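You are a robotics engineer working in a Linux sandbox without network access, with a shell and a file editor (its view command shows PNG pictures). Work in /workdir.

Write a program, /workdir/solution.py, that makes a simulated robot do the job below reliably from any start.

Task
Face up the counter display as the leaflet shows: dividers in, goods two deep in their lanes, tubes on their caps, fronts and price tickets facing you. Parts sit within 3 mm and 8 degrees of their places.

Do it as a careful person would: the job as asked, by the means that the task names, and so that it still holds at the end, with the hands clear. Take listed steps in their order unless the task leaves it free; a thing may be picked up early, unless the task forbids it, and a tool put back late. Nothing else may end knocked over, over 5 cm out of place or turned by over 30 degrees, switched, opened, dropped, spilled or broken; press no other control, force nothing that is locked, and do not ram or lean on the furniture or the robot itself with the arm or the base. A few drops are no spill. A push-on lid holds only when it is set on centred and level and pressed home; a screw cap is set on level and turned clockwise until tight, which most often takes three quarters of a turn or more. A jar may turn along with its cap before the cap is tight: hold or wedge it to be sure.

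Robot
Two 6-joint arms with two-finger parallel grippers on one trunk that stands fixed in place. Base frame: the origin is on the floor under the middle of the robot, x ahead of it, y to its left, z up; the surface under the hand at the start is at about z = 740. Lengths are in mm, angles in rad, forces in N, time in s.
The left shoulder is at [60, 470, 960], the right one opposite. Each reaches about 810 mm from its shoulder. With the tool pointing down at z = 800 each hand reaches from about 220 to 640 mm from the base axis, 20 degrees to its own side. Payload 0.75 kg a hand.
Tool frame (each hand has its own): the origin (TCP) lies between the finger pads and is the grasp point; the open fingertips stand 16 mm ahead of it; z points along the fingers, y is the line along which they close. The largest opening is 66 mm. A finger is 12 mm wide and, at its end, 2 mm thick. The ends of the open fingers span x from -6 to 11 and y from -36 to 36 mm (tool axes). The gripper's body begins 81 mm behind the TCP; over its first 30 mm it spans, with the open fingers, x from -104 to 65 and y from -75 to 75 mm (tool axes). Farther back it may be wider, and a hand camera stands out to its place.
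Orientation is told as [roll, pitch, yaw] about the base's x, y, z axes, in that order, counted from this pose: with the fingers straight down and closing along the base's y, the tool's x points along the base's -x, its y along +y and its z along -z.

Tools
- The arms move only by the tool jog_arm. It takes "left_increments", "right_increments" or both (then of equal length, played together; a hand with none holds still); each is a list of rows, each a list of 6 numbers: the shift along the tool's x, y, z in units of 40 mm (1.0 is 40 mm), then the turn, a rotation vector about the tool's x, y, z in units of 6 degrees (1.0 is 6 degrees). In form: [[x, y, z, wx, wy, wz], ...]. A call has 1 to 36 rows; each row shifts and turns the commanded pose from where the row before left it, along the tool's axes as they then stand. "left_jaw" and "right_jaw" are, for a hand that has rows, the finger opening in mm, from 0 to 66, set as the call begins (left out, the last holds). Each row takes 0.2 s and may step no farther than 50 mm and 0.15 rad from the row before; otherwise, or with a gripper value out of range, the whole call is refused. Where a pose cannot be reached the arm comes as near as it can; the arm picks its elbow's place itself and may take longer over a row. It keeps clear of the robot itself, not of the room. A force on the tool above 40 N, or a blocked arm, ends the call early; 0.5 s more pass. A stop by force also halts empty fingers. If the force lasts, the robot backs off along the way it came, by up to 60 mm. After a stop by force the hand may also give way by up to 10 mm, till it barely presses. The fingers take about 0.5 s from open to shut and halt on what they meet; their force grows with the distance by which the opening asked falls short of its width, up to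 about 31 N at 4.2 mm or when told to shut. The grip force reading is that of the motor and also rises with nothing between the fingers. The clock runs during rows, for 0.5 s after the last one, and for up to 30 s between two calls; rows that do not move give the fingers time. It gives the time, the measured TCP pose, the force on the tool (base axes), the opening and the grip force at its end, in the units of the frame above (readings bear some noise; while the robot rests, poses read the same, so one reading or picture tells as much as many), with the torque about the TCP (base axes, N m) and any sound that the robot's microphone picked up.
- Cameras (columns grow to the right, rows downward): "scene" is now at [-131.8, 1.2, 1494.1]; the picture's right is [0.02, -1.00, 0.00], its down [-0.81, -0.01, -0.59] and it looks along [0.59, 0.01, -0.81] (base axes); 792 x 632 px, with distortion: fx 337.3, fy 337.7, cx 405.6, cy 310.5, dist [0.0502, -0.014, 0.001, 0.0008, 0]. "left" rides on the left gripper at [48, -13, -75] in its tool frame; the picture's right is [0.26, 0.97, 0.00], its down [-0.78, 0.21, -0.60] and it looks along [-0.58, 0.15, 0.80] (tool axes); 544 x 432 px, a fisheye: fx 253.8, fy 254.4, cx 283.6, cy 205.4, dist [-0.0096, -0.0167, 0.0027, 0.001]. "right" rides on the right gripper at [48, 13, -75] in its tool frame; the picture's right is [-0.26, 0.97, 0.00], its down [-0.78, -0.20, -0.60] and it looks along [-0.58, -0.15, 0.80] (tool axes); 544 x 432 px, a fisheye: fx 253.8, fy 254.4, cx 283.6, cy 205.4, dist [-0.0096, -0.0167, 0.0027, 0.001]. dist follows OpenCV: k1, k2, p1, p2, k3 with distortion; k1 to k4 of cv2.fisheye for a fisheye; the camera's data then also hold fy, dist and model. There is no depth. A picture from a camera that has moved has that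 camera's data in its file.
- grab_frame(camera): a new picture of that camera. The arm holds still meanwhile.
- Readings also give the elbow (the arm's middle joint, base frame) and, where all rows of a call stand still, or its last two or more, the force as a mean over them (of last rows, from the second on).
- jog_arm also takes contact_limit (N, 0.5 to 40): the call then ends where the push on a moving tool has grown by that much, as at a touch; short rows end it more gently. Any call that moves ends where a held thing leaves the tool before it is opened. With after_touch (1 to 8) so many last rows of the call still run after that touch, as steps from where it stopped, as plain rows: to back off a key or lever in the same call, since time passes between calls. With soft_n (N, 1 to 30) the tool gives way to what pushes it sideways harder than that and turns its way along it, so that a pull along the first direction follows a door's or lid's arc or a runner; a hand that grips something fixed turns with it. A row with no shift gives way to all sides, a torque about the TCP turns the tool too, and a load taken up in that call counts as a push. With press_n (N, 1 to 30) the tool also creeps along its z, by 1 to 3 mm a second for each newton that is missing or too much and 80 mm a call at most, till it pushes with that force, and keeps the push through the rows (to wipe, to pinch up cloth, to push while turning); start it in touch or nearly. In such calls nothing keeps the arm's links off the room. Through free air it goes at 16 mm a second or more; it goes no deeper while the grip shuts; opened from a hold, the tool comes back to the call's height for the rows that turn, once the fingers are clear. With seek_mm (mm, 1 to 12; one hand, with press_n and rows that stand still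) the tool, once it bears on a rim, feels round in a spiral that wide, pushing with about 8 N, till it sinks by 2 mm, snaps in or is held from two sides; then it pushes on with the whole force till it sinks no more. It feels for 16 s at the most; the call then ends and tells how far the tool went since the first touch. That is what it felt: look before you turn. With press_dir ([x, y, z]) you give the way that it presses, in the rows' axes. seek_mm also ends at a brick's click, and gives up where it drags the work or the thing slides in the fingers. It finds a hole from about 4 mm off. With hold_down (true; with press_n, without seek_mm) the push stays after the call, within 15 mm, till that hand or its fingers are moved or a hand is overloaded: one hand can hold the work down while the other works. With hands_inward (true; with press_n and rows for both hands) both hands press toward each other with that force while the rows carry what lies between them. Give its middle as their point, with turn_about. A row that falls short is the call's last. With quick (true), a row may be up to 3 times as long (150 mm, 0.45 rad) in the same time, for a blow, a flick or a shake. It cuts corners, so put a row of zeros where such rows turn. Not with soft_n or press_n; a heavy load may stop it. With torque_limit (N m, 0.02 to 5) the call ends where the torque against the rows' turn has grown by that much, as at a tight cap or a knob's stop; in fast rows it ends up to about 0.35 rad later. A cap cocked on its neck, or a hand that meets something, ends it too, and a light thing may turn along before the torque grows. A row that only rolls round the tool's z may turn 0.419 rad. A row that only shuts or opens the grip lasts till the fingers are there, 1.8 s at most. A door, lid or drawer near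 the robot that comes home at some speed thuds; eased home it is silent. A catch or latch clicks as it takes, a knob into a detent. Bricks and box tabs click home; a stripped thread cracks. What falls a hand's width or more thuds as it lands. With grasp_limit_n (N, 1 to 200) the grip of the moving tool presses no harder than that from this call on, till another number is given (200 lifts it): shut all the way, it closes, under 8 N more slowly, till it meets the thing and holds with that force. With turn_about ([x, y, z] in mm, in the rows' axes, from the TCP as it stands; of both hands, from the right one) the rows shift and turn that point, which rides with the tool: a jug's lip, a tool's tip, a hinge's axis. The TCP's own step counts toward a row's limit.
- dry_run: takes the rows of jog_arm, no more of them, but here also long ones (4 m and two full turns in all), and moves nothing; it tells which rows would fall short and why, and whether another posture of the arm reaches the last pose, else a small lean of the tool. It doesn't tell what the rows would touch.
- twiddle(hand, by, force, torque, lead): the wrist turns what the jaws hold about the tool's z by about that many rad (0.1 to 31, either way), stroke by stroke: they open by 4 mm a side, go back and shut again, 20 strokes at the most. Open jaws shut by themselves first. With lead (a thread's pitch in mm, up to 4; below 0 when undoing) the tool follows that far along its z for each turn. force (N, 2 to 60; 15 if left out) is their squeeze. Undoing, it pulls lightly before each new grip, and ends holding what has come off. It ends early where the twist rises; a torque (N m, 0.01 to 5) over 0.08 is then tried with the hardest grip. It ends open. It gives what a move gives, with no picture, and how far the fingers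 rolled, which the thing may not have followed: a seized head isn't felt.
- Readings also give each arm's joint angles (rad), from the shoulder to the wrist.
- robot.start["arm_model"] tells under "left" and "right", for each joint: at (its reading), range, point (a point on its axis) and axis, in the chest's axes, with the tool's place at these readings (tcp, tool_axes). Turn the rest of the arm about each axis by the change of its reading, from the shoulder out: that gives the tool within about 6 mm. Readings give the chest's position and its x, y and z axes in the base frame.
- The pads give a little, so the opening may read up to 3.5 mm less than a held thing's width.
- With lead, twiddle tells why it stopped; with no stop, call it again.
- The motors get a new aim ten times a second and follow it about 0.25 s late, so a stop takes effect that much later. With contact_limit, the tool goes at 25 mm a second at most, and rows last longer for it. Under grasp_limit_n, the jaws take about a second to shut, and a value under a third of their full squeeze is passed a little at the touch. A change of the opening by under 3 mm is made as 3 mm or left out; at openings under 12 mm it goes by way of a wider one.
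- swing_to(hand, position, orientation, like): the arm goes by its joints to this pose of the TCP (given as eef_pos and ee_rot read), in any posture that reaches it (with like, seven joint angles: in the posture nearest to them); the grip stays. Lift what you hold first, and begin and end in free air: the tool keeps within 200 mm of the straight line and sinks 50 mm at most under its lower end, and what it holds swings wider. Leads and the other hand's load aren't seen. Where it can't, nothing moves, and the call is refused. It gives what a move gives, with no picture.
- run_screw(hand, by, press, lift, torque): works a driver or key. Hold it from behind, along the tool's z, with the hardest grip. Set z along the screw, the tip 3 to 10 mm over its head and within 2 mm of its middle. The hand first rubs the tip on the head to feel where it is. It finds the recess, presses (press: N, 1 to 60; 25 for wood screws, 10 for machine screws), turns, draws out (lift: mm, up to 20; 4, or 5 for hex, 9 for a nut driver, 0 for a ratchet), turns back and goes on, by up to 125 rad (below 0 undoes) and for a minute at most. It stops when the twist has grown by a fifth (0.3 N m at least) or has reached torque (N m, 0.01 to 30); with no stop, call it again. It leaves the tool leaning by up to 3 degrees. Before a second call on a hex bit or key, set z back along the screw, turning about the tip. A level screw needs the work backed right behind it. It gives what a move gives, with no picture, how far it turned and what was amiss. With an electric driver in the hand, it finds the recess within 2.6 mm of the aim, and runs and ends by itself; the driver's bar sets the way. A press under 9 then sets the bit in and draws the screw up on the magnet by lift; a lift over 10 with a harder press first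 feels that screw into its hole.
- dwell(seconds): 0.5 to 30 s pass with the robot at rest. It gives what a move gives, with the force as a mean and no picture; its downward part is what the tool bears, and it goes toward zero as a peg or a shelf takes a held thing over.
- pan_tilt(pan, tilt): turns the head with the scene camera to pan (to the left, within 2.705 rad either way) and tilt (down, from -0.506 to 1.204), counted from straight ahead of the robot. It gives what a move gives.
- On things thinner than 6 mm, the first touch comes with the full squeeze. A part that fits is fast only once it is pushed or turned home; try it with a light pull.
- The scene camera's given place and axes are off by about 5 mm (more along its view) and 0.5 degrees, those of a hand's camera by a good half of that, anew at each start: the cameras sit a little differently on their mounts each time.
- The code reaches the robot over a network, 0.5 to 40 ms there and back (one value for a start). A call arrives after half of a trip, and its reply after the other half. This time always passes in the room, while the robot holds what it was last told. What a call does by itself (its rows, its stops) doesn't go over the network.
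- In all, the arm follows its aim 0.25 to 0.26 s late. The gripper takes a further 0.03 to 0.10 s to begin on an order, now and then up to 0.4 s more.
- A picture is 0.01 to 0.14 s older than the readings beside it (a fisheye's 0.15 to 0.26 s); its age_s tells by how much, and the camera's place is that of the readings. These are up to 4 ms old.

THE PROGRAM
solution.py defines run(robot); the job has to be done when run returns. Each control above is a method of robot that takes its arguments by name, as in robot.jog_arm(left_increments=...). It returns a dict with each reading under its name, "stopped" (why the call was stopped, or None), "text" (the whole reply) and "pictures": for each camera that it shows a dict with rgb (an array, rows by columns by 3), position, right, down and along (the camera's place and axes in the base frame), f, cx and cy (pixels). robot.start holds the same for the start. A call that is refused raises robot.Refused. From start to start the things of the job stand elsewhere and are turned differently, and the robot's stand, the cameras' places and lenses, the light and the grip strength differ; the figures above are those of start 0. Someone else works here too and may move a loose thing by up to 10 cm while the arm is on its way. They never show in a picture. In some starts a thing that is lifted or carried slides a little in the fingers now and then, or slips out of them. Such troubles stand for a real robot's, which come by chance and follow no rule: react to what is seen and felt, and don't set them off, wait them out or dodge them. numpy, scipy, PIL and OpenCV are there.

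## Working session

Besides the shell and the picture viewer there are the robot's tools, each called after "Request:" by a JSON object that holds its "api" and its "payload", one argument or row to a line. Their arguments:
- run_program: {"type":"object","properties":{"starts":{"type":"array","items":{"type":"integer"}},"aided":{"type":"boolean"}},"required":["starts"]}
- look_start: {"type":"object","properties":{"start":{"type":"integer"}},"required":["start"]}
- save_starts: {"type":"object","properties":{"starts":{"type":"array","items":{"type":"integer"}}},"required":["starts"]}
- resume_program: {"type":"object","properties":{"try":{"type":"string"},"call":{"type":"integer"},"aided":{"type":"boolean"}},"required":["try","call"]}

Start 0 reads:
t: 0.0
left_eef_pos: [329.2, 130.4, 1031.8]
left_ee_rot: [0.01, 0.009, -0.002]
left_force: [-0.5, -0.2, 0.1]
left_moment: [-0.01, -0.01, 0.02]
left_finger_gap: 66.0
left_grasp_force: 0.1
left_joint angles: [0.901, 0.265, 0.0, 1.314, 0.002, 1.576, 0.899]
left_elbow: [144.9, 363.0, 1233.9]
right_eef_pos: [335.7, -112.8, 1047.7]
right_ee_rot: [-0.01, 0.007, 0.0]
right_force: [0.7, -0.5, 0.8]
right_moment: [0.0, -0.01, -0.01]
right_finger_gap: 66.0
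right_grasp_force: 0.0
right_joint angles: [0.913, 0.333, 0.0, 1.159, 0.0, 1.662, 0.913]
right_elbow: [153.8, -348.1, 1223.9]
chest position: [0.1, -0.1, 960.0]
chest axes: [[1.0, 0.0, 0.0], [0.0, 1.0, 0.0], [0.0, 0.0, 1.0]]
head pan, tilt: [0.017, 0.941]
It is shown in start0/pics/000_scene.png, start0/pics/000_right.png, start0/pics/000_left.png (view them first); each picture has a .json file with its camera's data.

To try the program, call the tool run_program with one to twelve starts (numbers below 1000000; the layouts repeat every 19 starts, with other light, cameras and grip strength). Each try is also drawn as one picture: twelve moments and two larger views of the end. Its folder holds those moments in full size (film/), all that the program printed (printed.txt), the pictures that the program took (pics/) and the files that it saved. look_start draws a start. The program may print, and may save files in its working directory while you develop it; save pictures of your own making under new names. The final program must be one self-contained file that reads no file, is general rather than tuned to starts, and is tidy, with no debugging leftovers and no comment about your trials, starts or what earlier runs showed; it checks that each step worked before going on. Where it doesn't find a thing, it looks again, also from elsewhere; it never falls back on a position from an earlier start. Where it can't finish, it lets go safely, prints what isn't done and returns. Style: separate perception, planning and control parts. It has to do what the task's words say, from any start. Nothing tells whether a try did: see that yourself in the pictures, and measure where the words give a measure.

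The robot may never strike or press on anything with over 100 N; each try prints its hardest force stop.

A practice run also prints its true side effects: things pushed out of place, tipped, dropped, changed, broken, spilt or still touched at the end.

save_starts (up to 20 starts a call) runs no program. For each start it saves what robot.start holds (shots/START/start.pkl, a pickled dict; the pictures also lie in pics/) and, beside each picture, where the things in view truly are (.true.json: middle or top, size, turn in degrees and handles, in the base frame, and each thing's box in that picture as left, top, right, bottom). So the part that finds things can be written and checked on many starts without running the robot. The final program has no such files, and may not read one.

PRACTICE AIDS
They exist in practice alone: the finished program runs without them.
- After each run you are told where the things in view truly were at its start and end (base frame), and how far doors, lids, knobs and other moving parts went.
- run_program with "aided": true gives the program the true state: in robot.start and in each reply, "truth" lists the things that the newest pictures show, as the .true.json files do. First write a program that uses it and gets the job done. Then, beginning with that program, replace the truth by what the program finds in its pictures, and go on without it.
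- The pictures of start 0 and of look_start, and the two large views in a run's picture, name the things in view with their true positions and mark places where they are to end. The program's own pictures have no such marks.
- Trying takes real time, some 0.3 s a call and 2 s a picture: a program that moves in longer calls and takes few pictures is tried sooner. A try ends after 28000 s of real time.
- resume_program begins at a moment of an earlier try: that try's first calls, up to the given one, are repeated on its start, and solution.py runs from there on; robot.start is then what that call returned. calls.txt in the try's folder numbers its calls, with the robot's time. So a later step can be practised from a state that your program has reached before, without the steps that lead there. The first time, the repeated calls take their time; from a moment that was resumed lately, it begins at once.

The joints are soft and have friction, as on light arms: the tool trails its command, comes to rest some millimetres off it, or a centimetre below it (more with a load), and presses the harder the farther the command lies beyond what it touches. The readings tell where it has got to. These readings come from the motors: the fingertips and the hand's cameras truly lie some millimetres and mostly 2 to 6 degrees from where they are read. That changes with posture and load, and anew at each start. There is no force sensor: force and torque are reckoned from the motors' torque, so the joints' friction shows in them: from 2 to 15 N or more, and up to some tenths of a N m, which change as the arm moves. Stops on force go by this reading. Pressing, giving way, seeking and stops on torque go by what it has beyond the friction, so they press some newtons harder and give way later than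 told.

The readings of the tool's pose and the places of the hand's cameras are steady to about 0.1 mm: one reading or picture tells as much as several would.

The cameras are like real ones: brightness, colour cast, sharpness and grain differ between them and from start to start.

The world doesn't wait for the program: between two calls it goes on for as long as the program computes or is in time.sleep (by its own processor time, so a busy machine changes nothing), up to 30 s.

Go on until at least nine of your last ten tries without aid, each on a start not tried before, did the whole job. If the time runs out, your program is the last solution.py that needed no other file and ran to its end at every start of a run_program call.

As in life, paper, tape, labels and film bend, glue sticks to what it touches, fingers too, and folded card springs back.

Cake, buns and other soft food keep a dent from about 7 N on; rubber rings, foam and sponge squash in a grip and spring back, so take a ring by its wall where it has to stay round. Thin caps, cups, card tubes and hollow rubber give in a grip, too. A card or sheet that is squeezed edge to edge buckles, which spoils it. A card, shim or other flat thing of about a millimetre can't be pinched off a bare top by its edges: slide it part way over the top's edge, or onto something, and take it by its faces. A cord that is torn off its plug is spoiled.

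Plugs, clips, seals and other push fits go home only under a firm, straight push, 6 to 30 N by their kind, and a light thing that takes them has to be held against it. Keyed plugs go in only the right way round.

```bash
cd /workdir; ls -laR . | head -50; nproc; free -g; python3 -c "import cv2, numpy, scipy; print(cv2.__version__, numpy.__version__, scipy.__version__)"; python3 --version
```

```text
.:
total 16
drwxr-xr-x  4 agent agent 4096 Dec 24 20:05 .
drwxr-xr-x 22 root  root  4096 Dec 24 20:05 ..
drwxr-xr-x  2 agent agent 4096 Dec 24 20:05 pics
drwxr-xr-x  3 agent agent 4096 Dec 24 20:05 start0

./pics:
total 8
drwxr-xr-x 2 agent agent 4096 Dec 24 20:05 .
drwxr-xr-x 4 agent agent 4096 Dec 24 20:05 ..

./start0:
total 12
drwxr-xr-x 3 agent agent 4096 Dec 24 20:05 .
drwxr-xr-x 4 agent agent 4096 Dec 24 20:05 ..
drwxr-xr-x 2 agent agent 4096 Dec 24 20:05 pics

./start0/pics:
total 1276
drwxr-xr-x 2 agent agent   4096 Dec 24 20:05 .
drwxr-xr-x 3 agent agent   4096 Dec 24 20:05 ..
-rw-r--r-- 1 agent agent    272 Jan  1  1970 000_left.json
-rw-r--r-- 1 agent agent 349123 Jan  1  1970 000_left.png
-rw-r--r-- 1 agent agent    273 Jan  1  1970 000_right.json
-rw-r--r-- 1 agent agent 319198 Jan  1  1970 000_right.png
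-rw-r--r-- 1 agent agent    271 Jan  1  1970 000_scene.json
-rw-r--r-- 1 agent agent 613139 Jan  1  1970 000_scene.png
2
               total        used        free      shared  buff/cache   available
Mem:               3           0           3           0           0           3
Swap:              0           0           0
4.12.0 2.3.5 1.16.1
Python 3.13.15
```

View /workdir/start0/pics/000_scene.png

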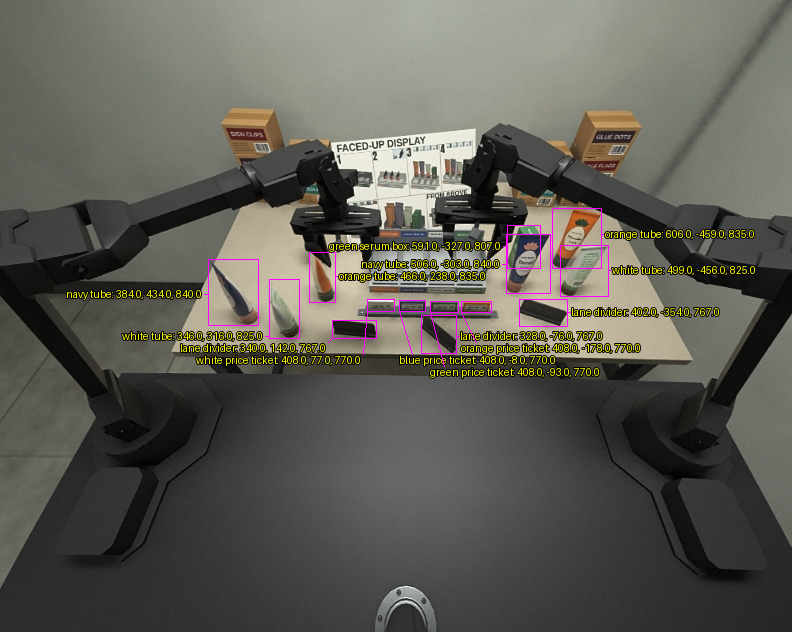

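View /workdir/start0/pics/000_right.png

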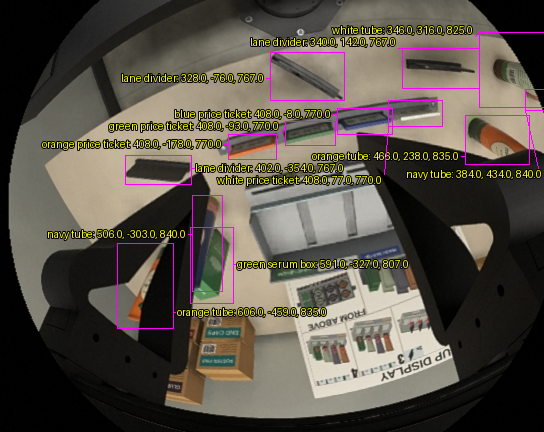

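View /workdir/start0/pics/000_left.png

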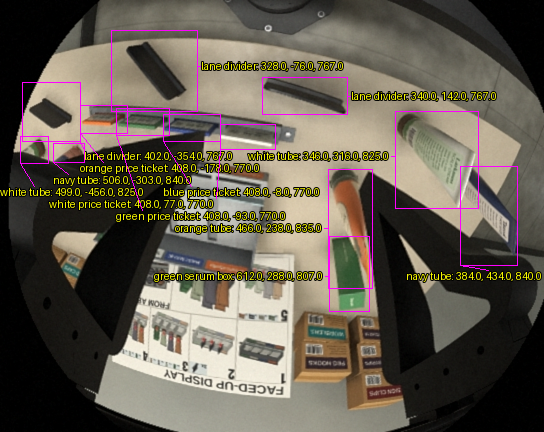

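Request:
{"api": "save_starts", "payload": {
  "starts": [0,1,2,3,4,5,6,7,8,9,10,11,12,13,14,15,16,17,18]
}}

```text
shots/0: start.pkl, pics/000_scene.true.json, pics/000_right.true.json, pics/000_left.true.json
shots/1: start.pkl, pics/000_scene.true.json, pics/000_right.true.json, pics/000_left.true.json
shots/2: start.pkl, pics/000_scene.true.json, pics/000_right.true.json, pics/000_left.true.json
shots/3: start.pkl, pics/000_scene.true.json, pics/000_right.true.json, pics/000_left.true.json
shots/4: start.pkl, pics/000_scene.true.json, pics/000_right.true.json, pics/000_left.true.json
shots/5: start.pkl, pics/000_scene.true.json, pics/000_right.true.json, pics/000_left.true.json
shots/6: start.pkl, pics/000_scene.true.json, pics/000_right.true.json, pics/000_left.true.json
shots/7: start.pkl, pics/000_scene.true.json, pics/000_right.true.json, pics/000_left.true.json
shots/8: start.pkl, pics/000_scene.true.json, pics/000_right.true.json, pics/000_left.true.json
shots/9: start.pkl, pics/000_scene.true.json, pics/000_right.true.json, pics/000_left.true.json
shots/10: start.pkl, pics/000_scene.true.json, pics/000_right.true.json, pics/000_left.true.json
shots/11: start.pkl, pics/000_scene.true.json, pics/000_right.true.json, pics/000_left.true.json
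shots/12: start.pkl, pics/000_scene.true.json, pics/000_right.true.json, pics/000_left.true.json
shots/13: start.pkl, pics/000_scene.true.json, pics/000_right.true.json, pics/000_left.true.json
shots/14: start.pkl, pics/000_scene.true.json, pics/000_right.true.json, pics/000_left.true.json
shots/15: start.pkl, pics/000_scene.true.json, pics/000_right.true.json, pics/000_left.true.json
shots/16: start.pkl, pics/000_scene.true.json, pics/000_right.true.json, pics/000_left.true.json
shots/17: start.pkl, pics/000_scene.true.json, pics/000_right.true.json, pics/000_left.true.json
shots/18: start.pkl, pics/000_scene.true.json, pics/000_right.true.json, pics/000_left.true.json
```

```bash
cd /workdir; cat start0/pics/*.json
```

```text
{"position": [281.2, 117.0, 1107.1], "right": [-0.2542, 0.9671, 0.0101], "down": [0.7813, 0.1991, 0.5915], "along": [0.5701, 0.1583, -0.8062], "f": 253.8, "cx": 283.6, "cy": 205.4, "fy": 254.4, "dist": [-0.0096, -0.0167, 0.0027, 0.001], "model": "fisheye", "age_s": 0.225}{"position": [287.1, -98.8, 1122.1], "right": [0.2563, 0.9665, -0.0135], "down": [0.7803, -0.1986, 0.5931], "along": [0.5706, -0.1625, -0.805], "f": 253.8, "cx": 283.6, "cy": 205.4, "fy": 254.4, "dist": [-0.0096, -0.0167, 0.0027, 0.001], "model": "fisheye", "age_s": 0.174}{"position": [-131.8, 1.2, 1494.1], "right": [0.0167, -0.9999, 0.0], "down": [-0.8081, -0.0135, -0.5889], "along": [0.5889, 0.0098, -0.8082], "f": 337.3, "cx": 405.6, "cy": 310.5, "fy": 337.7, "dist": [0.0502, -0.014, 0.001, 0.0008, 0], "model": "radial", "age_s": 0.035}
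```

```bash
cd /workdir; ls -la shots/0 shots/0/pics; cat shots/0/pics/000_scene.true.json; echo; python3 -c "
import pickle, numpy as np
d=pickle.load(open('shots/0/start.pkl','rb'))
for k,v in d.items():
    if k=='pictures':
        for c,p in v.items():
            print(c,{kk:(vv if kk!='rgb' else vv.shape) for kk,vv in p.items()})
    else: print(k,':',v)
"
```

```text
shots/0:
total 2864
drwxr-xr-x  3 agent agent    4096 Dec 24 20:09 .
drwxr-xr-x 21 agent agent    4096 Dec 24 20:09 ..
drwxr-xr-x  2 agent agent    4096 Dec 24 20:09 pics
-rw-r--r--  1 agent agent 2916659 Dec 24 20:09 start.pkl

shots/0/pics:
total 1276
drwxr-xr-x 2 agent agent   4096 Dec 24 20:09 .
drwxr-xr-x 3 agent agent   4096 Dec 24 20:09 ..
-rw-r--r-- 1 agent agent    272 Jan  1  1970 000_left.json
-rw-r--r-- 1 agent agent 341101 Jan  1  1970 000_left.png
-rw-r--r-- 1 agent agent   2553 Jan  1  1970 000_left.true.json
-rw-r--r-- 1 agent agent    273 Jan  1  1970 000_right.json
-rw-r--r-- 1 agent agent 305645 Jan  1  1970 000_right.png
-rw-r--r-- 1 agent agent   2558 Jan  1  1970 000_right.true.json
-rw-r--r-- 1 agent agent    271 Jan  1  1970 000_scene.json
-rw-r--r-- 1 agent agent 620440 Jan  1  1970 000_scene.png
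-rw-r--r-- 1 agent agent   2592 Jan  1  1970 000_scene.true.json
{"time_s": 0.0, "things": [{"name": "lane divider", "centre": [340.0, 142.0, 767.0], "size": [16.0, 110.0, 55.0], "yaw": -6.0, "tilt": 0, "foot_top_z": [740.0, 795.0], "box": [332, 320, 376, 338]}, {"name": "lane divider", "centre": [328.0, -76.0, 767.0], "size": [16.0, 110.0, 55.0], "yaw": 135.0, "tilt": 0, "foot_top_z": [740.0, 795.0], "box": [421, 315, 456, 353]}, {"name": "lane divider", "centre": [402.0, -354.0, 767.0], "size": [16.0, 110.0, 55.0], "yaw": -23.0, "tilt": 0, "foot_top_z": [740.0, 795.0], "box": [519, 299, 567, 326]}, {"name": "orange tube", "centre": [466.0, 238.0, 835.0], "size": [67.0, 47.0, 190.0], "yaw": 28.0, "tilt": 0, "foot_top_z": [740.0, 930.0], "box": [309, 252, 335, 302]}, {"name": "orange tube", "centre": [606.0, -459.0, 835.0], "size": [67.0, 47.0, 190.0], "yaw": -111.0, "tilt": 0, "foot_top_z": [740.0, 930.0], "box": [552, 208, 601, 268]}, {"name": "orange price ticket", "centre": [408.0, -178.0, 770.0], "size": [70.0, 5.0, 52.0], "yaw": -90.0, "tilt": 0, "foot_top_z": [744.0, 796.0], "box": [461, 301, 491, 312]}, {"name": "navy tube", "centre": [506.0, -303.0, 840.0], "size": [70.0, 47.0, 200.0], "yaw": -92.0, "tilt": 0, "foot_top_z": [740.0, 940.0], "box": [506, 234, 550, 293]}, {"name": "navy tube", "centre": [384.0, 434.0, 840.0], "size": [70.0, 47.0, 200.0], "yaw": -134.0, "tilt": 0, "foot_top_z": [740.0, 940.0], "box": [208, 259, 258, 325]}, {"name": "blue price ticket", "centre": [408.0, -8.0, 770.0], "size": [70.0, 5.0, 52.0], "yaw": -90.0, "tilt": 0, "foot_top_z": [744.0, 796.0], "box": [399, 300, 425, 311]}, {"name": "white tube", "centre": [346.0, 316.0, 825.0], "size": [66.0, 47.0, 170.0], "yaw": -166.0, "tilt": 0, "foot_top_z": [740.0, 910.0], "box": [269, 279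, 299, 338]}, {"name": "white tube", "centre": [499.0, -456.0, 825.0], "size": [66.0, 47.0, 170.0], "yaw": 97.0, "tilt": 0, "foot_top_z": [740.0, 910.0], "box": [560, 245, 608, 296]}, {"name": "white price ticket", "centre": [408.0, 77.0, 770.0], "size": [70.0, 5.0, 52.0], "yaw": -90.0, "tilt": 0, "foot_top_z": [744.0, 796.0], "box": [367, 299, 394, 311]}, {"name": "green serum box", "centre": [591.0, -327.0, 807.0], "size": [50.0, 44.0, 135.0], "yaw": -168.0, "tilt": 0, "foot_top_z": [740.0, 875.0], "box": [507, 225, 540, 268]}, {"name": "green serum box", "centre": [612.0, 288.0, 807.0], "size": [50.0, 44.0, 135.0], "yaw": 22.0, "tilt": 0, "foot_top_z": [740.0, 875.0]}, {"name": "green price ticket", "centre": [408.0, -93.0, 770.0], "size": [70.0, 5.0, 52.0], "yaw": -90.0, "tilt": 0, "foot_top_z": [744.0, 796.0], "box": [430, 301, 458, 312]}]}
stopped : None
text : t: 0.0
left_eef_pos: [329.2, 130.4, 1031.8]
left_ee_rot: [0.01, 0.009, -0.002]
left_force: [-0.5, -0.2, 0.1]
left_moment: [-0.01, -0.01, 0.02]
left_finger_gap: 66.0
left_grasp_force: 0.1
left_joint angles: [0.901, 0.265, 0.0, 1.314, 0.002, 1.576, 0.899]
left_elbow: [144.9, 363.0, 1233.9]
right_eef_pos: [335.7, -112.8, 1047.7]
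right_ee_rot: [-0.01, 0.007, 0.0]
right_force: [0.7, -0.5, 0.8]
right_moment: [0.0, -0.01, -0.01]
right_finger_gap: 66.0
right_grasp_force: 0.0
right_joint angles: [0.913, 0.333, 0.0, 1.159, 0.0, 1.662, 0.913]
right_elbow: [153.8, -348.1, 1223.9]
chest position: [0.1, -0.1, 960.0]
chest axes: [[1.0, 0.0, 0.0], [0.0, 1.0, 0.0], [0.0, 0.0, 1.0]]
head pan, tilt: [0.017, 0.941]
t : 0.0
left_eef_pos : [329.2, 130.4, 1031.8]
left_ee_rot : [0.01, 0.009, -0.002]
left_force : [-0.5, -0.2, 0.1]
left_moment : [-0.01, -0.01, 0.02]
left_finger_gap : 66.0
left_grasp_force : 0.1
left_joint angles : [0.901, 0.265, 0.0, 1.314, 0.002, 1.576, 0.899]
left_elbow : [144.9, 363.0, 1233.9]
right_eef_pos : [335.7, -112.8, 1047.7]
right_ee_rot : [-0.01, 0.007, 0.0]
right_force : [0.7, -0.5, 0.8]
right_moment : [0.0, -0.01, -0.01]
right_finger_gap : 66.0
right_grasp_force : 0.0
right_joint angles : [0.913, 0.333, 0.0, 1.159, 0.0, 1.662, 0.913]
right_elbow : [153.8, -348.1, 1223.9]
chest position : [0.1, -0.1, 960.0]
chest axes : [[1.0, 0.0, 0.0], [0.0, 1.0, 0.0], [0.0, 0.0, 1.0]]
head pan, tilt : [0.017, 0.941]
scene {'position': array([-1.3180e+02,  1.2000e+00,  1.4941e+03]), 'right': array([ 0.0167, -0.9999,  0.    ]), 'down': array([-0.8081, -0.0135, -0.5889]), 'along': array([ 0.5889,  0.0098, -0.8082]), 'f': 337.3, 'cx': 405.6, 'cy': 310.5, 'fy': 337.7, 'dist': array([ 0.0502, -0.014 ,  0.001 ,  0.0008,  0.    ]), 'model': 'radial', 'age_s': 0.035, 'rgb': (632, 792, 3)}
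right {'position': array([ 287.1,  -98.8, 1122.1]), 'right': array([ 0.2563,  0.9665, -0.0135]), 'down': array([ 0.7803, -0.1986,  0.5931]), 'along': array([ 0.5706, -0.1625, -0.805 ]), 'f': 253.8, 'cx': 283.6, 'cy': 205.4, 'fy': 254.4, 'dist': array([-0.0096, -0.0167,  0.0027,  0.001 ]), 'model': 'fisheye', 'age_s': 0.174, 'rgb': (432, 544, 3)}
left {'position': array([ 281.2,  117. , 1107.1]), 'right': array([-0.2542,  0.9671,  0.0101]), 'down': array([0.7813, 0.1991, 0.5915]), 'along': array([ 0.5701,  0.1583, -0.8062]), 'f': 253.8, 'cx': 283.6, 'cy': 205.4, 'fy': 254.4, 'dist': array([-0.0096, -0.0167,  0.0027,  0.001 ]), 'model': 'fisheye', 'age_s': 0.225, 'rgb': (432, 544, 3)}
arm_model : {'left': {'at': [0.89989, 0.26529, 0.0, 1.31336, 0.00105, 1.57621, 0.89815], 'range': [[-3.05433, 3.05433], [-1.81514, 1.22173], [0.0, 0.0], [0.03491, 3.10669], [-3.05433, 3.05433], [-1.8326, 2.19911], [-3.05433, 3.05433]], 'point': [[60.0, 470.0, -48.0], [60.0, 470.0, 0.0], [60.0, 470.0, 0.0], [144.6, 363.4, 273.9], [269.0, 206.8, 272.3], [331.1, 128.4, 271.5], [330.2, 129.5, 166.8]], 'axis': [[0.0, 0.0, -1.0], [0.7832, 0.6217, 0.0], [0.0, 0.0, 0.0], [0.7832, 0.6217, 0.0], [-0.6217, 0.7832, 0.0079], [0.7832, 0.6217, -0.001], [0.009, -0.0097, 0.9999]], 'slides': [False, False, False, False, False, False, False], 'tcp': [329.4, 130.4, 71.8], 'tool_axes': [[-1.0, 0.0009, 0.0082], [0.001, 1.0, 0.0097], [-0.0082, 0.0097, -0.9999]]}, 'right': {'at': [0.91333, 0.33353, 0.0, 1.15925, -0.00035, 1.66208, 0.91193], 'range': [[-3.05433, 3.05433], [-1.81514, 1.22173], [0.0, 0.0], [0.03491, 3.10669], [-3.05433, 3.05433], [-1.8326, 2.19911], [-3.05433, 3.05433]], 'point': [[60.0, -470.0, -48.1], [60.0, -470.0, 0.0], [60.0, -470.0, 0.0], [154.4, -347.7, 264.0], [276.3, -189.9, 279.6], [337.2, -111.0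, 287.4], [336.4, -112.1, 182.6]], 'axis': [[0.0, 0.0, 1.0], [-0.7915, 0.6111, 0.0], [0.0, 0.0, 0.0], [-0.7915, 0.6111, 0.0], [0.6093, 0.7891, 0.078], [-0.7915, 0.6111, -0.0004], [-0.0078, -0.0107, -0.9999]], 'slides': [False, False, False, False, False, False, False], 'tcp': [335.7, -113.1, 87.6], 'tool_axes': [[-1.0, -0.0005, 0.007], [-0.0005, 0.9999, -0.0107], [-0.007, -0.0107, -0.9999]]}}
```

View /workdir/shots/0/pics/000_scene.png

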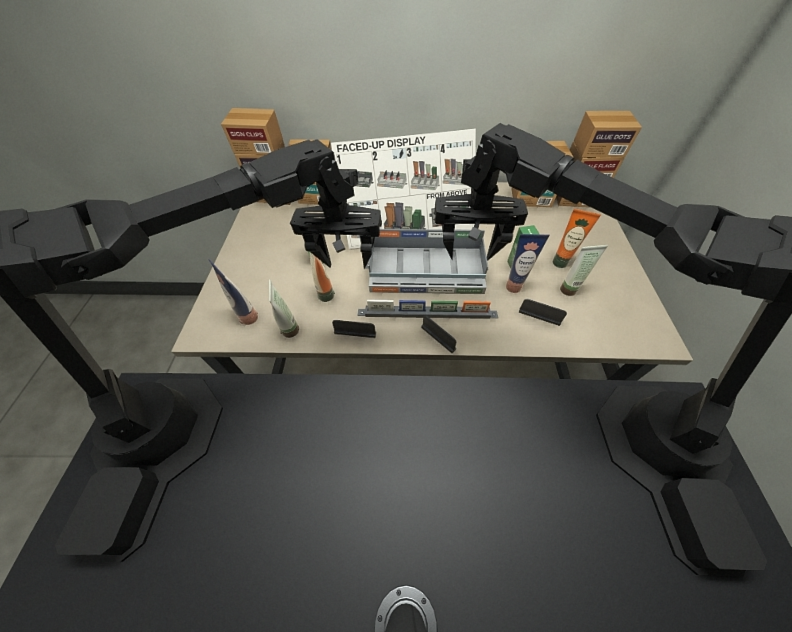

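```bash
cd /workdir; mkdir -p v; python3 -c "
import cv2, numpy as np
ims=[]
for s in range(19):
    im=cv2.imread(f'shots/{s}/pics/000_scene.png')
    c=im[90:390,150:710].copy()
    cv2.putText(c,str(s),(5,20),0,0.7,(0,255,255),2)
    ims.append(c)
ims.append(np.zeros_like(c))
for k in range(2):
    rows=[np.hstack(ims[i:i+3]) for i in range(k*9,k*9+9,3)]
    cv2.imwrite(f'v/all{k}.png',np.vstack(rows))
"
python3 -c "
import json
for s in range(19):
    T={}
    for c in ['scene','left','right']:
        for t in json.load(open(f'shots/{s}/pics/000_{c}.true.json'))['things']:
            T[(t['name'],tuple(t['centre']))]=t
    print('---',s)
    for k in sorted(T):
        t=T[k]; print('  ',t['name'],t['centre'],t['size'],t['yaw'],t['tilt'], {kk:v for kk,v in t.items() if kk not in ('name','centre','size','yaw','tilt','foot_top_z','box')} or '')
" > v/truth.txt; head -120 v/truth.txt
```

```text
--- 0
   blue price ticket [408.0, -8.0, 770.0] [70.0, 5.0, 52.0] -90.0 0 
   green price ticket [408.0, -93.0, 770.0] [70.0, 5.0, 52.0] -90.0 0 
   green serum box [591.0, -327.0, 807.0] [50.0, 44.0, 135.0] -168.0 0 
   green serum box [612.0, 288.0, 807.0] [50.0, 44.0, 135.0] 22.0 0 
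   lane divider [328.0, -76.0, 767.0] [16.0, 110.0, 55.0] 135.0 0 
   lane divider [340.0, 142.0, 767.0] [16.0, 110.0, 55.0] -6.0 0 
   lane divider [402.0, -354.0, 767.0] [16.0, 110.0, 55.0] -23.0 0 
   navy tube [384.0, 434.0, 840.0] [70.0, 47.0, 200.0] -134.0 0 
   navy tube [506.0, -303.0, 840.0] [70.0, 47.0, 200.0] -92.0 0 
   orange price ticket [408.0, -178.0, 770.0] [70.0, 5.0, 52.0] -90.0 0 
   orange tube [466.0, 238.0, 835.0] [67.0, 47.0, 190.0] 28.0 0 
   orange tube [606.0, -459.0, 835.0] [67.0, 47.0, 190.0] -111.0 0 
   white price ticket [408.0, 77.0, 770.0] [70.0, 5.0, 52.0] -90.0 0 
   white tube [346.0, 316.0, 825.0] [66.0, 47.0, 170.0] -166.0 0 
   white tube [499.0, -456.0, 825.0] [66.0, 47.0, 170.0] 97.0 0 
--- 1
   blue price ticket [408.0, 43.0, 770.0] [70.0, 5.0, 52.0] -90.0 0 
   green price ticket [408.0, -42.0, 770.0] [70.0, 5.0, 52.0] -90.0 0 
   green serum box [350.0, 395.0, 807.0] [50.0, 44.0, 135.0] 176.0 0 
   green serum box [681.0, -467.0, 807.0] [50.0, 44.0, 135.0] 57.0 0 
   lane divider [330.0, 83.0, 767.0] [16.0, 110.0, 55.0] 26.0 0 
   lane divider [346.0, -231.0, 767.0] [16.0, 110.0, 55.0] 100.0 0 
   lane divider [450.0, -35.0, 767.0] [16.0, 110.0, 55.0] 174.0 0 
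   navy tube [447.0, 462.0, 840.0] [70.0, 47.0, 200.0] 155.0 0 
   navy tube [520.0, -287.0, 840.0] [70.0, 47.0, 200.0] -144.0 0 
   orange price ticket [408.0, -127.0, 770.0] [70.0, 5.0, 52.0] -90.0 0 
   orange tube [614.0, 401.0, 835.0] [67.0, 47.0, 190.0] 157.0 0 
   orange tube [713.0, -161.0, 835.0] [67.0, 47.0, 190.0] 104.0 0 
   white price ticket [408.0, 128.0, 770.0] [70.0, 5.0, 52.0] -90.0 0 
   white tube [337.0, -67.0, 825.0] [66.0, 47.0, 170.0] -136.0 0 
   white tube [432.0, 263.0, 825.0] [66.0, 47.0, 170.0] -160.0 0 
--- 2
   blue price ticket [358.0, -107.0, 770.0] [70.0, 5.0, 52.0] -90.0 0 
   green price ticket [358.0, -192.0, 770.0] [70.0, 5.0, 52.0] -90.0 0 
   green serum box [465.0, -403.0, 807.0] [50.0, 44.0, 135.0] -104.0 0 
   green serum box [671.0, 195.0, 807.0] [50.0, 44.0, 135.0] -48.0 0 
   lane divider [307.0, -414.0, 767.0] [16.0, 110.0, 55.0] 69.0 0 
   lane divider [401.0, -83.0, 767.0] [16.0, 110.0, 55.0] -160.0 0 
   lane divider [436.0, 228.0, 767.0] [16.0, 110.0, 55.0] -149.0 0 
   navy tube [311.0, 129.0, 840.0] [70.0, 47.0, 200.0] -23.0 0 
   navy tube [586.0, -344.0, 840.0] [70.0, 47.0, 200.0] -131.0 0 
   orange price ticket [358.0, -277.0, 770.0] [70.0, 5.0, 52.0] -90.0 0 
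   orange tube [423.0, -591.0, 835.0] [67.0, 47.0, 190.0] 34.0 0 
   orange tube [488.0, 102.0, 835.0] [67.0, 47.0, 190.0] -68.0 0 
   white price ticket [358.0, -22.0, 770.0] [70.0, 5.0, 52.0] -90.0 0 
   white tube [413.0, 346.0, 825.0] [66.0, 47.0, 170.0] 69.0 0 
   white tube [551.0, -432.0, 825.0] [66.0, 47.0, 170.0] -8.0 0 
--- 3
   blue price ticket [358.0, 143.0, 770.0] [70.0, 5.0, 52.0] -90.0 0 
   green price ticket [358.0, 58.0, 770.0] [70.0, 5.0, 52.0] -90.0 0 
   green serum box [426.0, -256.0, 807.0] [50.0, 44.0, 135.0] -117.0 0 
   green serum box [451.0, 503.0, 807.0] [50.0, 44.0, 135.0] -103.0 0 
   lane divider [300.0, 331.0, 767.0] [16.0, 110.0, 55.0] 133.0 0 
   lane divider [327.0, -159.0, 767.0] [16.0, 110.0, 55.0] 15.0 0 
   lane divider [398.0, 132.0, 767.0] [16.0, 110.0, 55.0] 0.0 0 
   navy tube [402.0, 321.0, 840.0] [70.0, 47.0, 200.0] -87.0 0 
   navy tube [546.0, -304.0, 840.0] [70.0, 47.0, 200.0] 123.0 0 
   orange price ticket [358.0, -27.0, 770.0] [70.0, 5.0, 52.0] -90.0 0 
   orange tube [289.0, 432.0, 835.0] [67.0, 47.0, 190.0] -45.0 0 
   orange tube [661.0, -116.0, 835.0] [67.0, 47.0, 190.0] 108.0 0 
   white price ticket [358.0, 228.0, 770.0] [70.0, 5.0, 52.0] -90.0 0 
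   white tube [366.0, -420.0, 825.0] [66.0, 47.0, 170.0] -25.0 0 
   white tube [637.0, 301.0, 825.0] [66.0, 47.0, 170.0] 97.0 0 
--- 4
   blue price ticket [358.0, 142.0, 770.0] [70.0, 5.0, 52.0] -90.0 0 
   green price ticket [358.0, 57.0, 770.0] [70.0, 5.0, 52.0] -90.0 0 
   green serum box [378.0, -295.0, 807.0] [50.0, 44.0, 135.0] -90.0 0 
   green serum box [390.0, 609.0, 807.0] [50.0, 44.0, 135.0] 43.0 0 
   lane divider [276.0, 94.0, 767.0] [16.0, 110.0, 55.0] 12.0 0 
   lane divider [306.0, -191.0, 767.0] [16.0, 110.0, 55.0] -63.0 0 
   lane divider [403.0, 158.0, 767.0] [16.0, 110.0, 55.0] -19.0 0 
   navy tube [402.0, 346.0, 840.0] [70.0, 47.0, 200.0] 76.0 0 
   navy tube [593.0, -164.0, 840.0] [70.0, 47.0, 200.0] -84.0 0 
   orange price ticket [358.0, -28.0, 770.0] [70.0, 5.0, 52.0] -90.0 0 
   orange tube [405.0, 484.0, 835.0] [67.0, 47.0, 190.0] -67.0 0 
   orange tube [473.0, -146.0, 835.0] [67.0, 47.0, 190.0] 2.0 0 
   white price ticket [358.0, 227.0, 770.0] [70.0, 5.0, 52.0] -90.0 0 
   white tube [549.0, 372.0, 825.0] [66.0, 47.0, 170.0] -27.0 0 
   white tube [625.0, 0.0, 825.0] [66.0, 47.0, 170.0] 143.0 0 
--- 5
   blue price ticket [408.0, -108.0, 770.0] [70.0, 5.0, 52.0] -90.0 0 
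   green price ticket [408.0, -193.0, 770.0] [70.0, 5.0, 52.0] -90.0 0 
   green serum box [473.0, -438.0, 807.0] [50.0, 44.0, 135.0] 119.0 0 
   green serum box [506.0, 337.0, 807.0] [50.0, 44.0, 135.0] -129.0 0 
   lane divider [344.0, -185.0, 767.0] [16.0, 110.0, 55.0] -136.0 0 
   lane divider [351.0, 35.0, 767.0] [16.0, 110.0, 55.0] -171.0 0 
   lane divider [368.0, -503.0, 767.0] [16.0, 110.0, 55.0] 27.0 0 
   navy tube [491.0, 245.0, 840.0] [70.0, 47.0, 200.0] 29.0 0 
   navy tube [643.0, -427.0, 840.0] [70.0, 47.0, 200.0] 64.0 0 
   orange price ticket [408.0, -278.0, 770.0] [70.0, 5.0, 52.0] -90.0 0 
   orange tube [413.0, 144.0, 835.0] [67.0, 47.0, 190.0] 36.0 0 
   orange tube [687.0, -306.0, 835.0] [67.0, 47.0, 190.0] -177.0 0 
   white price ticket [408.0, -23.0, 770.0] [70.0, 5.0, 52.0] -90.0 0 
   white tube [524.0, -562.0, 825.0] [66.0, 47.0, 170.0] 122.0 0 
   white tube [633.0, 128.0, 825.0] [66.0, 47.0, 170.0] 42.0 0 
--- 6
   blue price ticket [408.0, -57.0, 770.0] [70.0, 5.0, 52.0] -90.0 0 
   green price ticket [408.0, -142.0, 770.0] [70.0, 5.0, 52.0] -90.0 0 
   green serum box [360.0, 333.0, 807.0] [50.0, 44.0, 135.0] -74.0 0 
   green serum box [391.0, -380.0, 807.0] [50.0, 44.0, 135.0] -100.0 0 
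   lane divider [339.0, 11.0, 767.0] [16.0, 110.0, 55.0] -50.0 0 
   lane divider [340.0, 151.0, 767.0] [16.0, 110.0, 55.0] 156.0 0 
   lane divider [356.0, -108.0, 767.0] [16.0, 110.0, 55.0] 33.0 0 
   navy tube [451.0, -125.0, 840.0] [70.0, 47.0, 200.0] -86.0 0 
   navy tube [594.0, 315.0, 840.0] [70.0, 47.0, 200.0] -92.0 0 
   orange price ticket [408.0, -227.0, 770.0] [70.0, 5.0, 52.0] -90.0 0 
   orange tube [496.0, 178.0, 835.0] [67.0, 47.0, 190.0] -13.0 0 
   orange tube [545.0, -554.0, 835.0] [67.0, 47.0, 190.0] -78.0 0 
   white price ticket [408.0, 28.0, 770.0] [70.0, 5.0, 52.0] -90.0 0 
   white tube [513.0, -420.0, 825.0] [66.0, 47.0, 170.0] 95.0 0 
   white tube [526.0, 418.0, 825.0] [66.0, 47.0, 170.0] -71.0 0 
--- 7
   blue price ticket [358.0, -258.0, 770.0] [70.0, 5.0, 52.0] -90.0 0 
   green price ticket [358.0, -343.0, 770.0] [70.0, 5.0, 52.0] -90.0 0 
   green serum box [604.0, -5.0, 807.0] [50.0, 44.0, 135.0] -122.0 0 
   green serum box [669.0, -418.0, 807.0] [50.0, 44.0, 135.0] 80.0 0 
   lane divider [305.0, -153.0, 767.0] [16.0, 110.0, 55.0] -1.0 0 
   lane divider [308.0, -427.0, 767.0] [16.0, 110.0, 55.0] 4.0 0 
   lane divider [407.0, -48.0, 767.0] [16.0, 110.0, 55.0] -170.0 0 
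```

View /workdir/v/all0.png

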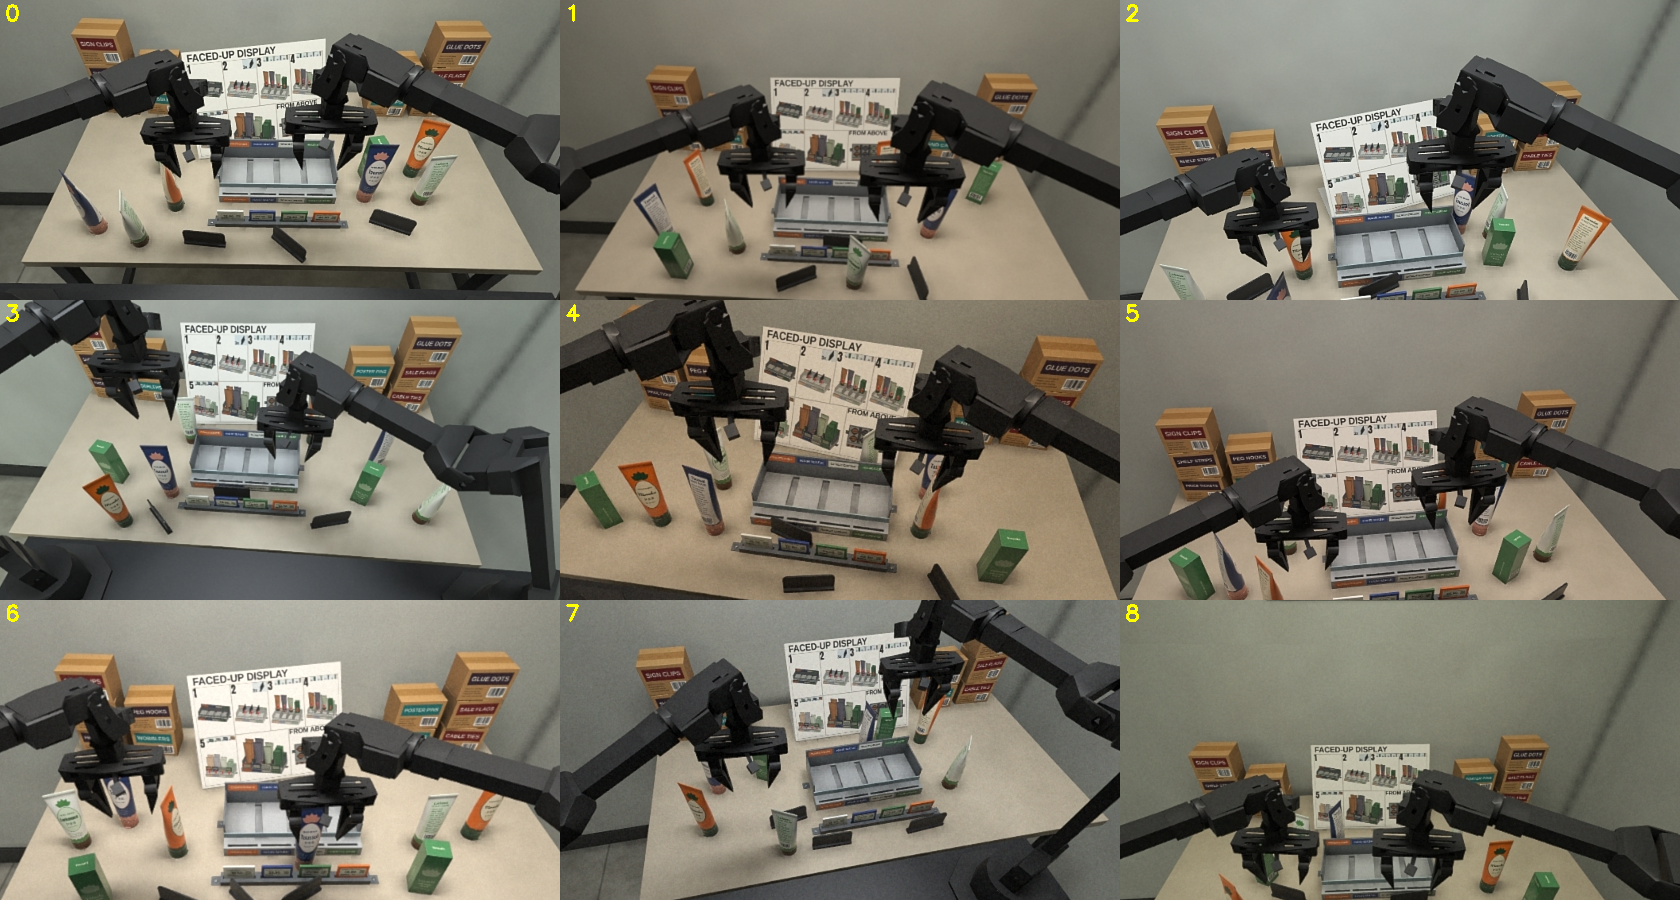

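View /workdir/v/all1.png

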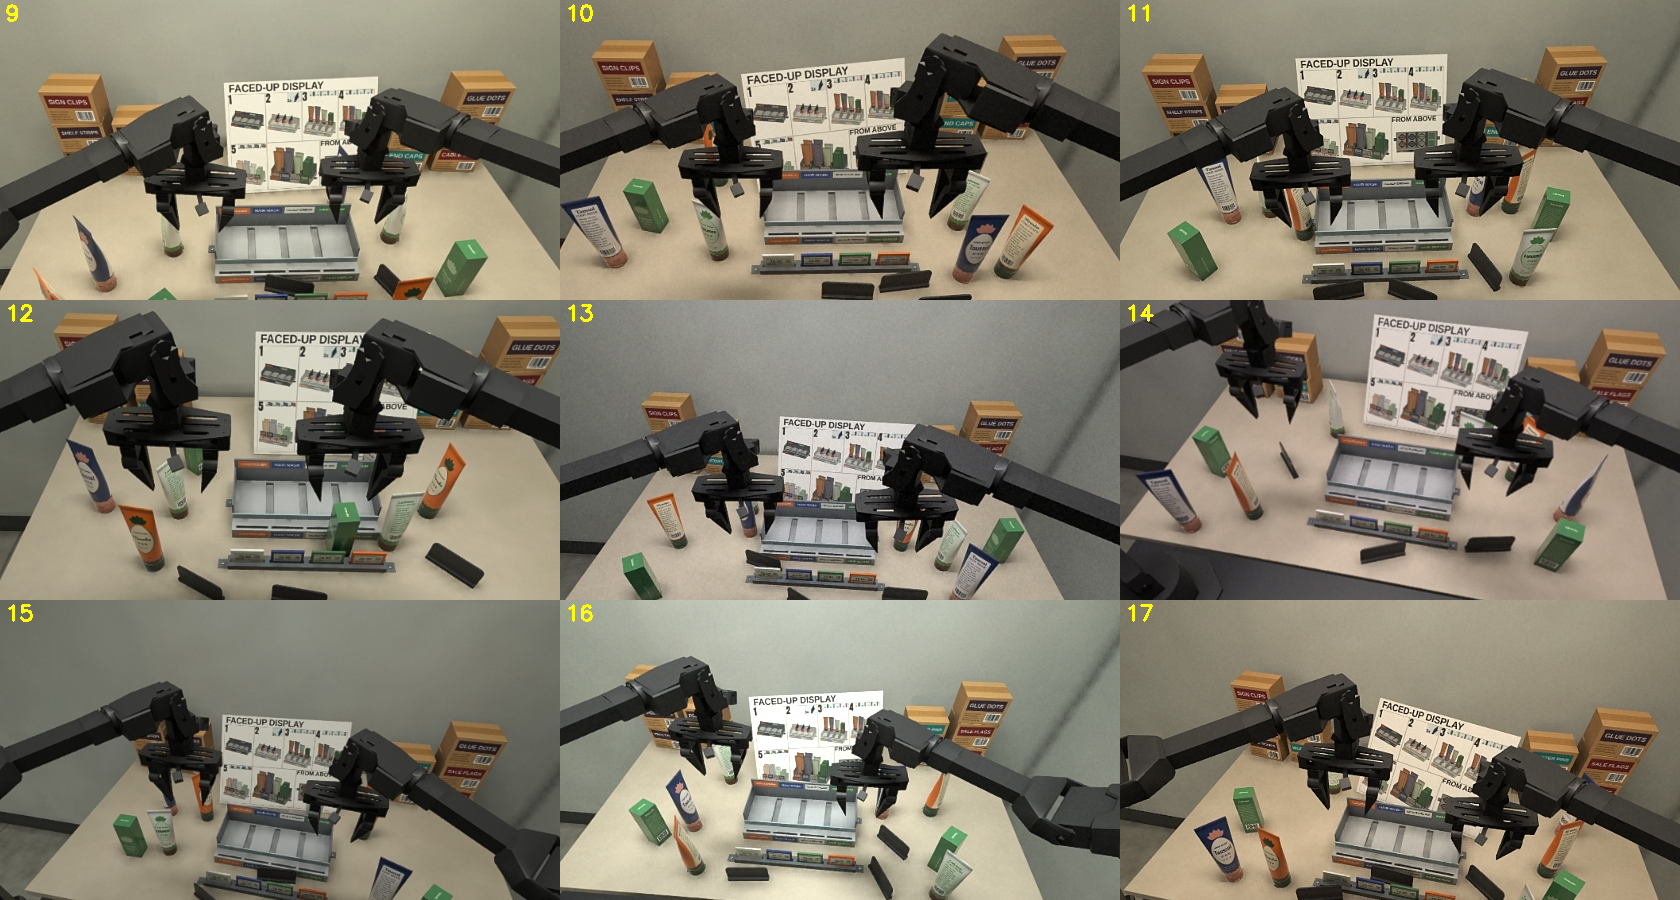

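```bash
cd /workdir; python3 -c "
import json, pickle, numpy as np
for s in range(19):
    T={}
    for c in ['scene','left','right']:
        for t in json.load(open(f'shots/{s}/pics/000_{c}.true.json'))['things']:
            T[(t['name'],tuple(t['centre']))]=t
    d=pickle.load(open(f'shots/{s}/start.pkl','rb'))
    p=d['pictures']['scene']
    tk=[t for t in T.values() if t['name']=='blue price ticket']
    print(s,len(T),tk[0]['centre'] if tk else None,tk[0]['yaw'] if tk else None,'cam',p['position'],p['f'],p['rgb'].shape,d['head pan, tilt'],d['left_eef_pos'],d['right_eef_pos'], d['pictures']['left']['f'],d['pictures']['left']['rgb'].shape, d['chest position'])
"
python3 -c "
import cv2
im=cv2.imread('/workdir/shots/11/pics/000_scene.png')[130:400,290:520]
cv2.imwrite('/workdir/v/a.png',cv2.resize(im,None,fx=4,fy=4,interpolation=cv2.INTER_CUBIC))"
```

```text
0 15 [408.0, -8.0, 770.0] -90.0 cam [-1.3180e+02  1.2000e+00  1.4941e+03] 337.3 (632, 792, 3) [0.017, 0.941] [329.2, 130.4, 1031.8] [335.7, -112.8, 1047.7] 253.8 (432, 544, 3) [0.1, -0.1, 960.0]
1 15 [408.0, 43.0, 770.0] -90.0 cam [-125.9    4.4 1502.3] 330.9 (632, 792, 3) [0.054, 0.836] [330.4, 128.4, 1047.6] [266.4, -115.8, 1091.4] 253.8 (432, 544, 3) [0.1, 0.1, 960.0]
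2 15 [358.0, -107.0, 770.0] -90.0 cam [-123.1  -11.2 1507.9] 361.6 (632, 792, 3) [-0.131, 0.77] [337.2, 107.6, 994.4] [298.9, -190.2, 1122.7] 253.8 (432, 544, 3) [0.0, -0.1, 960.2]
3 15 [358.0, 143.0, 770.0] -90.0 cam [-137.1    5.7 1488.3] 300.7 (632, 792, 3) [0.082, 1.021] [334.9, 251.9, 1104.3] [352.8, -29.8, 992.6] 253.8 (432, 544, 3) [0.1, -0.2, 960.1]
4 15 [358.0, 142.0, 770.0] -90.0 cam [-129.9   12.7 1497.8] 386.0 (632, 792, 3) [0.162, 0.894] [292.8, 200.0, 1103.5] [344.1, -83.4, 1038.7] 253.8 (432, 544, 3) [-0.0, -0.1, 959.9]
5 15 [408.0, -108.0, 770.0] -90.0 cam [-120.9  -10.7 1512. ] 378.0 (632, 792, 3) [-0.124, 0.721] [350.1, 52.4, 992.7] [357.7, -217.4, 1064.3] 253.8 (432, 544, 3) [-0.0, -0.1, 960.1]
6 15 [408.0, -57.0, 770.0] -90.0 cam [-125.1   -1.6 1503.4] 398.4 (632, 792, 3) [-0.019, 0.824] [361.7, 210.1, 1033.6] [333.9, -117.5, 995.0] 253.8 (432, 544, 3) [0.1, -0.1, 960.1]
7 15 [358.0, -258.0, 770.0] -90.0 cam [-133.6  -15.3 1493.7] 316.0 (632, 792, 3) [-0.206, 0.946] [290.2, 18.3, 1049.0] [391.7, -322.8, 1091.5] 253.8 (432, 544, 3) [0.1, -0.1, 960.2]
8 15 [408.0, -8.0, 770.0] -90.0 cam [-118.8   -4.6 1515.4] 323.2 (632, 792, 3) [-0.052, 0.682] [321.9, 148.1, 1026.4] [272.0, -100.9, 1060.3] 253.8 (432, 544, 3) [0.0, -0.2, 959.9]
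9 15 [358.0, -58.0, 770.0] -90.0 cam [-123.7   -3.  1505.7] 398.4 (632, 792, 3) [-0.035, 0.796] [347.1, 72.0, 1029.0] [368.0, -198.3, 1021.3] 253.8 (432, 544, 3) [0.0, 0.1, 960.1]
10 15 [408.0, -8.0, 770.0] -90.0 cam [-1.2600e+02 -1.3000e+00  1.5019e+03] 398.4 (632, 792, 3) [-0.016, 0.841] [334.5, 114.5, 1018.4] [261.6, -125.6, 1099.7] 253.8 (432, 544, 3) [0.1, -0.0, 959.8]
11 15 [408.0, -8.0, 770.0] -90.0 cam [-125.1   -3.7 1503.4] 397.1 (632, 792, 3) [-0.045, 0.824] [344.4, 83.7, 1018.4] [318.4, -155.0, 1053.8] 253.8 (432, 544, 3) [-0.1, -0.0, 960.0]
12 15 [358.0, -58.0, 770.0] -90.0 cam [-1.2890e+02  1.4000e+00  1.4977e+03] 406.5 (632, 792, 3) [0.019, 0.894] [267.1, 113.5, 1090.2] [267.4, -112.9, 1080.0] 253.8 (432, 544, 3) [0.0, -0.1, 959.9]
13 15 [408.0, 92.0, 770.0] -90.0 cam [-123.2    6.1 1506.9] 328.5 (632, 792, 3) [0.073, 0.78] [310.0, 172.1, 1059.4] [269.2, -107.0, 1071.2] 253.8 (432, 544, 3) [0.1, 0.1, 960.0]
14 15 [358.0, 142.0, 770.0] -90.0 cam [-134.    14.8 1493.2] 356.4 (632, 792, 3) [0.201, 0.953] [386.8, 321.2, 1051.9] [338.0, -104.5, 993.9] 253.8 (432, 544, 3) [0.0, 0.1, 959.9]
15 15 [358.0, 142.0, 770.0] -90.0 cam [-123.7   18.6 1505.6] 323.8 (632, 792, 3) [0.22, 0.782] [330.8, 256.4, 1084.7] [350.2, -51.8, 1033.0] 253.8 (432, 544, 3) [0.0, -0.0, 959.9]
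16 15 [358.0, 142.0, 770.0] -90.0 cam [-127.3    7.3 1500.5] 314.9 (632, 792, 3) [0.091, 0.859] [370.4, 246.7, 1058.3] [349.9, -57.8, 993.2] 253.8 (432, 544, 3) [0.0, -0.1, 960.1]
17 15 [358.0, 142.0, 770.0] -90.0 cam [-126.    18.8 1505.5] 355.9 (632, 792, 3) [0.227, 0.798] [313.3, 164.6, 1082.4] [344.2, -82.4, 993.4] 253.8 (432, 544, 3) [-0.1, 0.0, 959.8]
18 15 [358.0, -108.0, 770.0] -90.0 cam [-132.   -16.6 1496. ] 358.5 (632, 792, 3) [-0.218, 0.916] [350.4, 49.1, 1014.2] [348.3, -305.3, 1024.5] 253.8 (432, 544, 3) [0.0, 0.0, 960.0]
```

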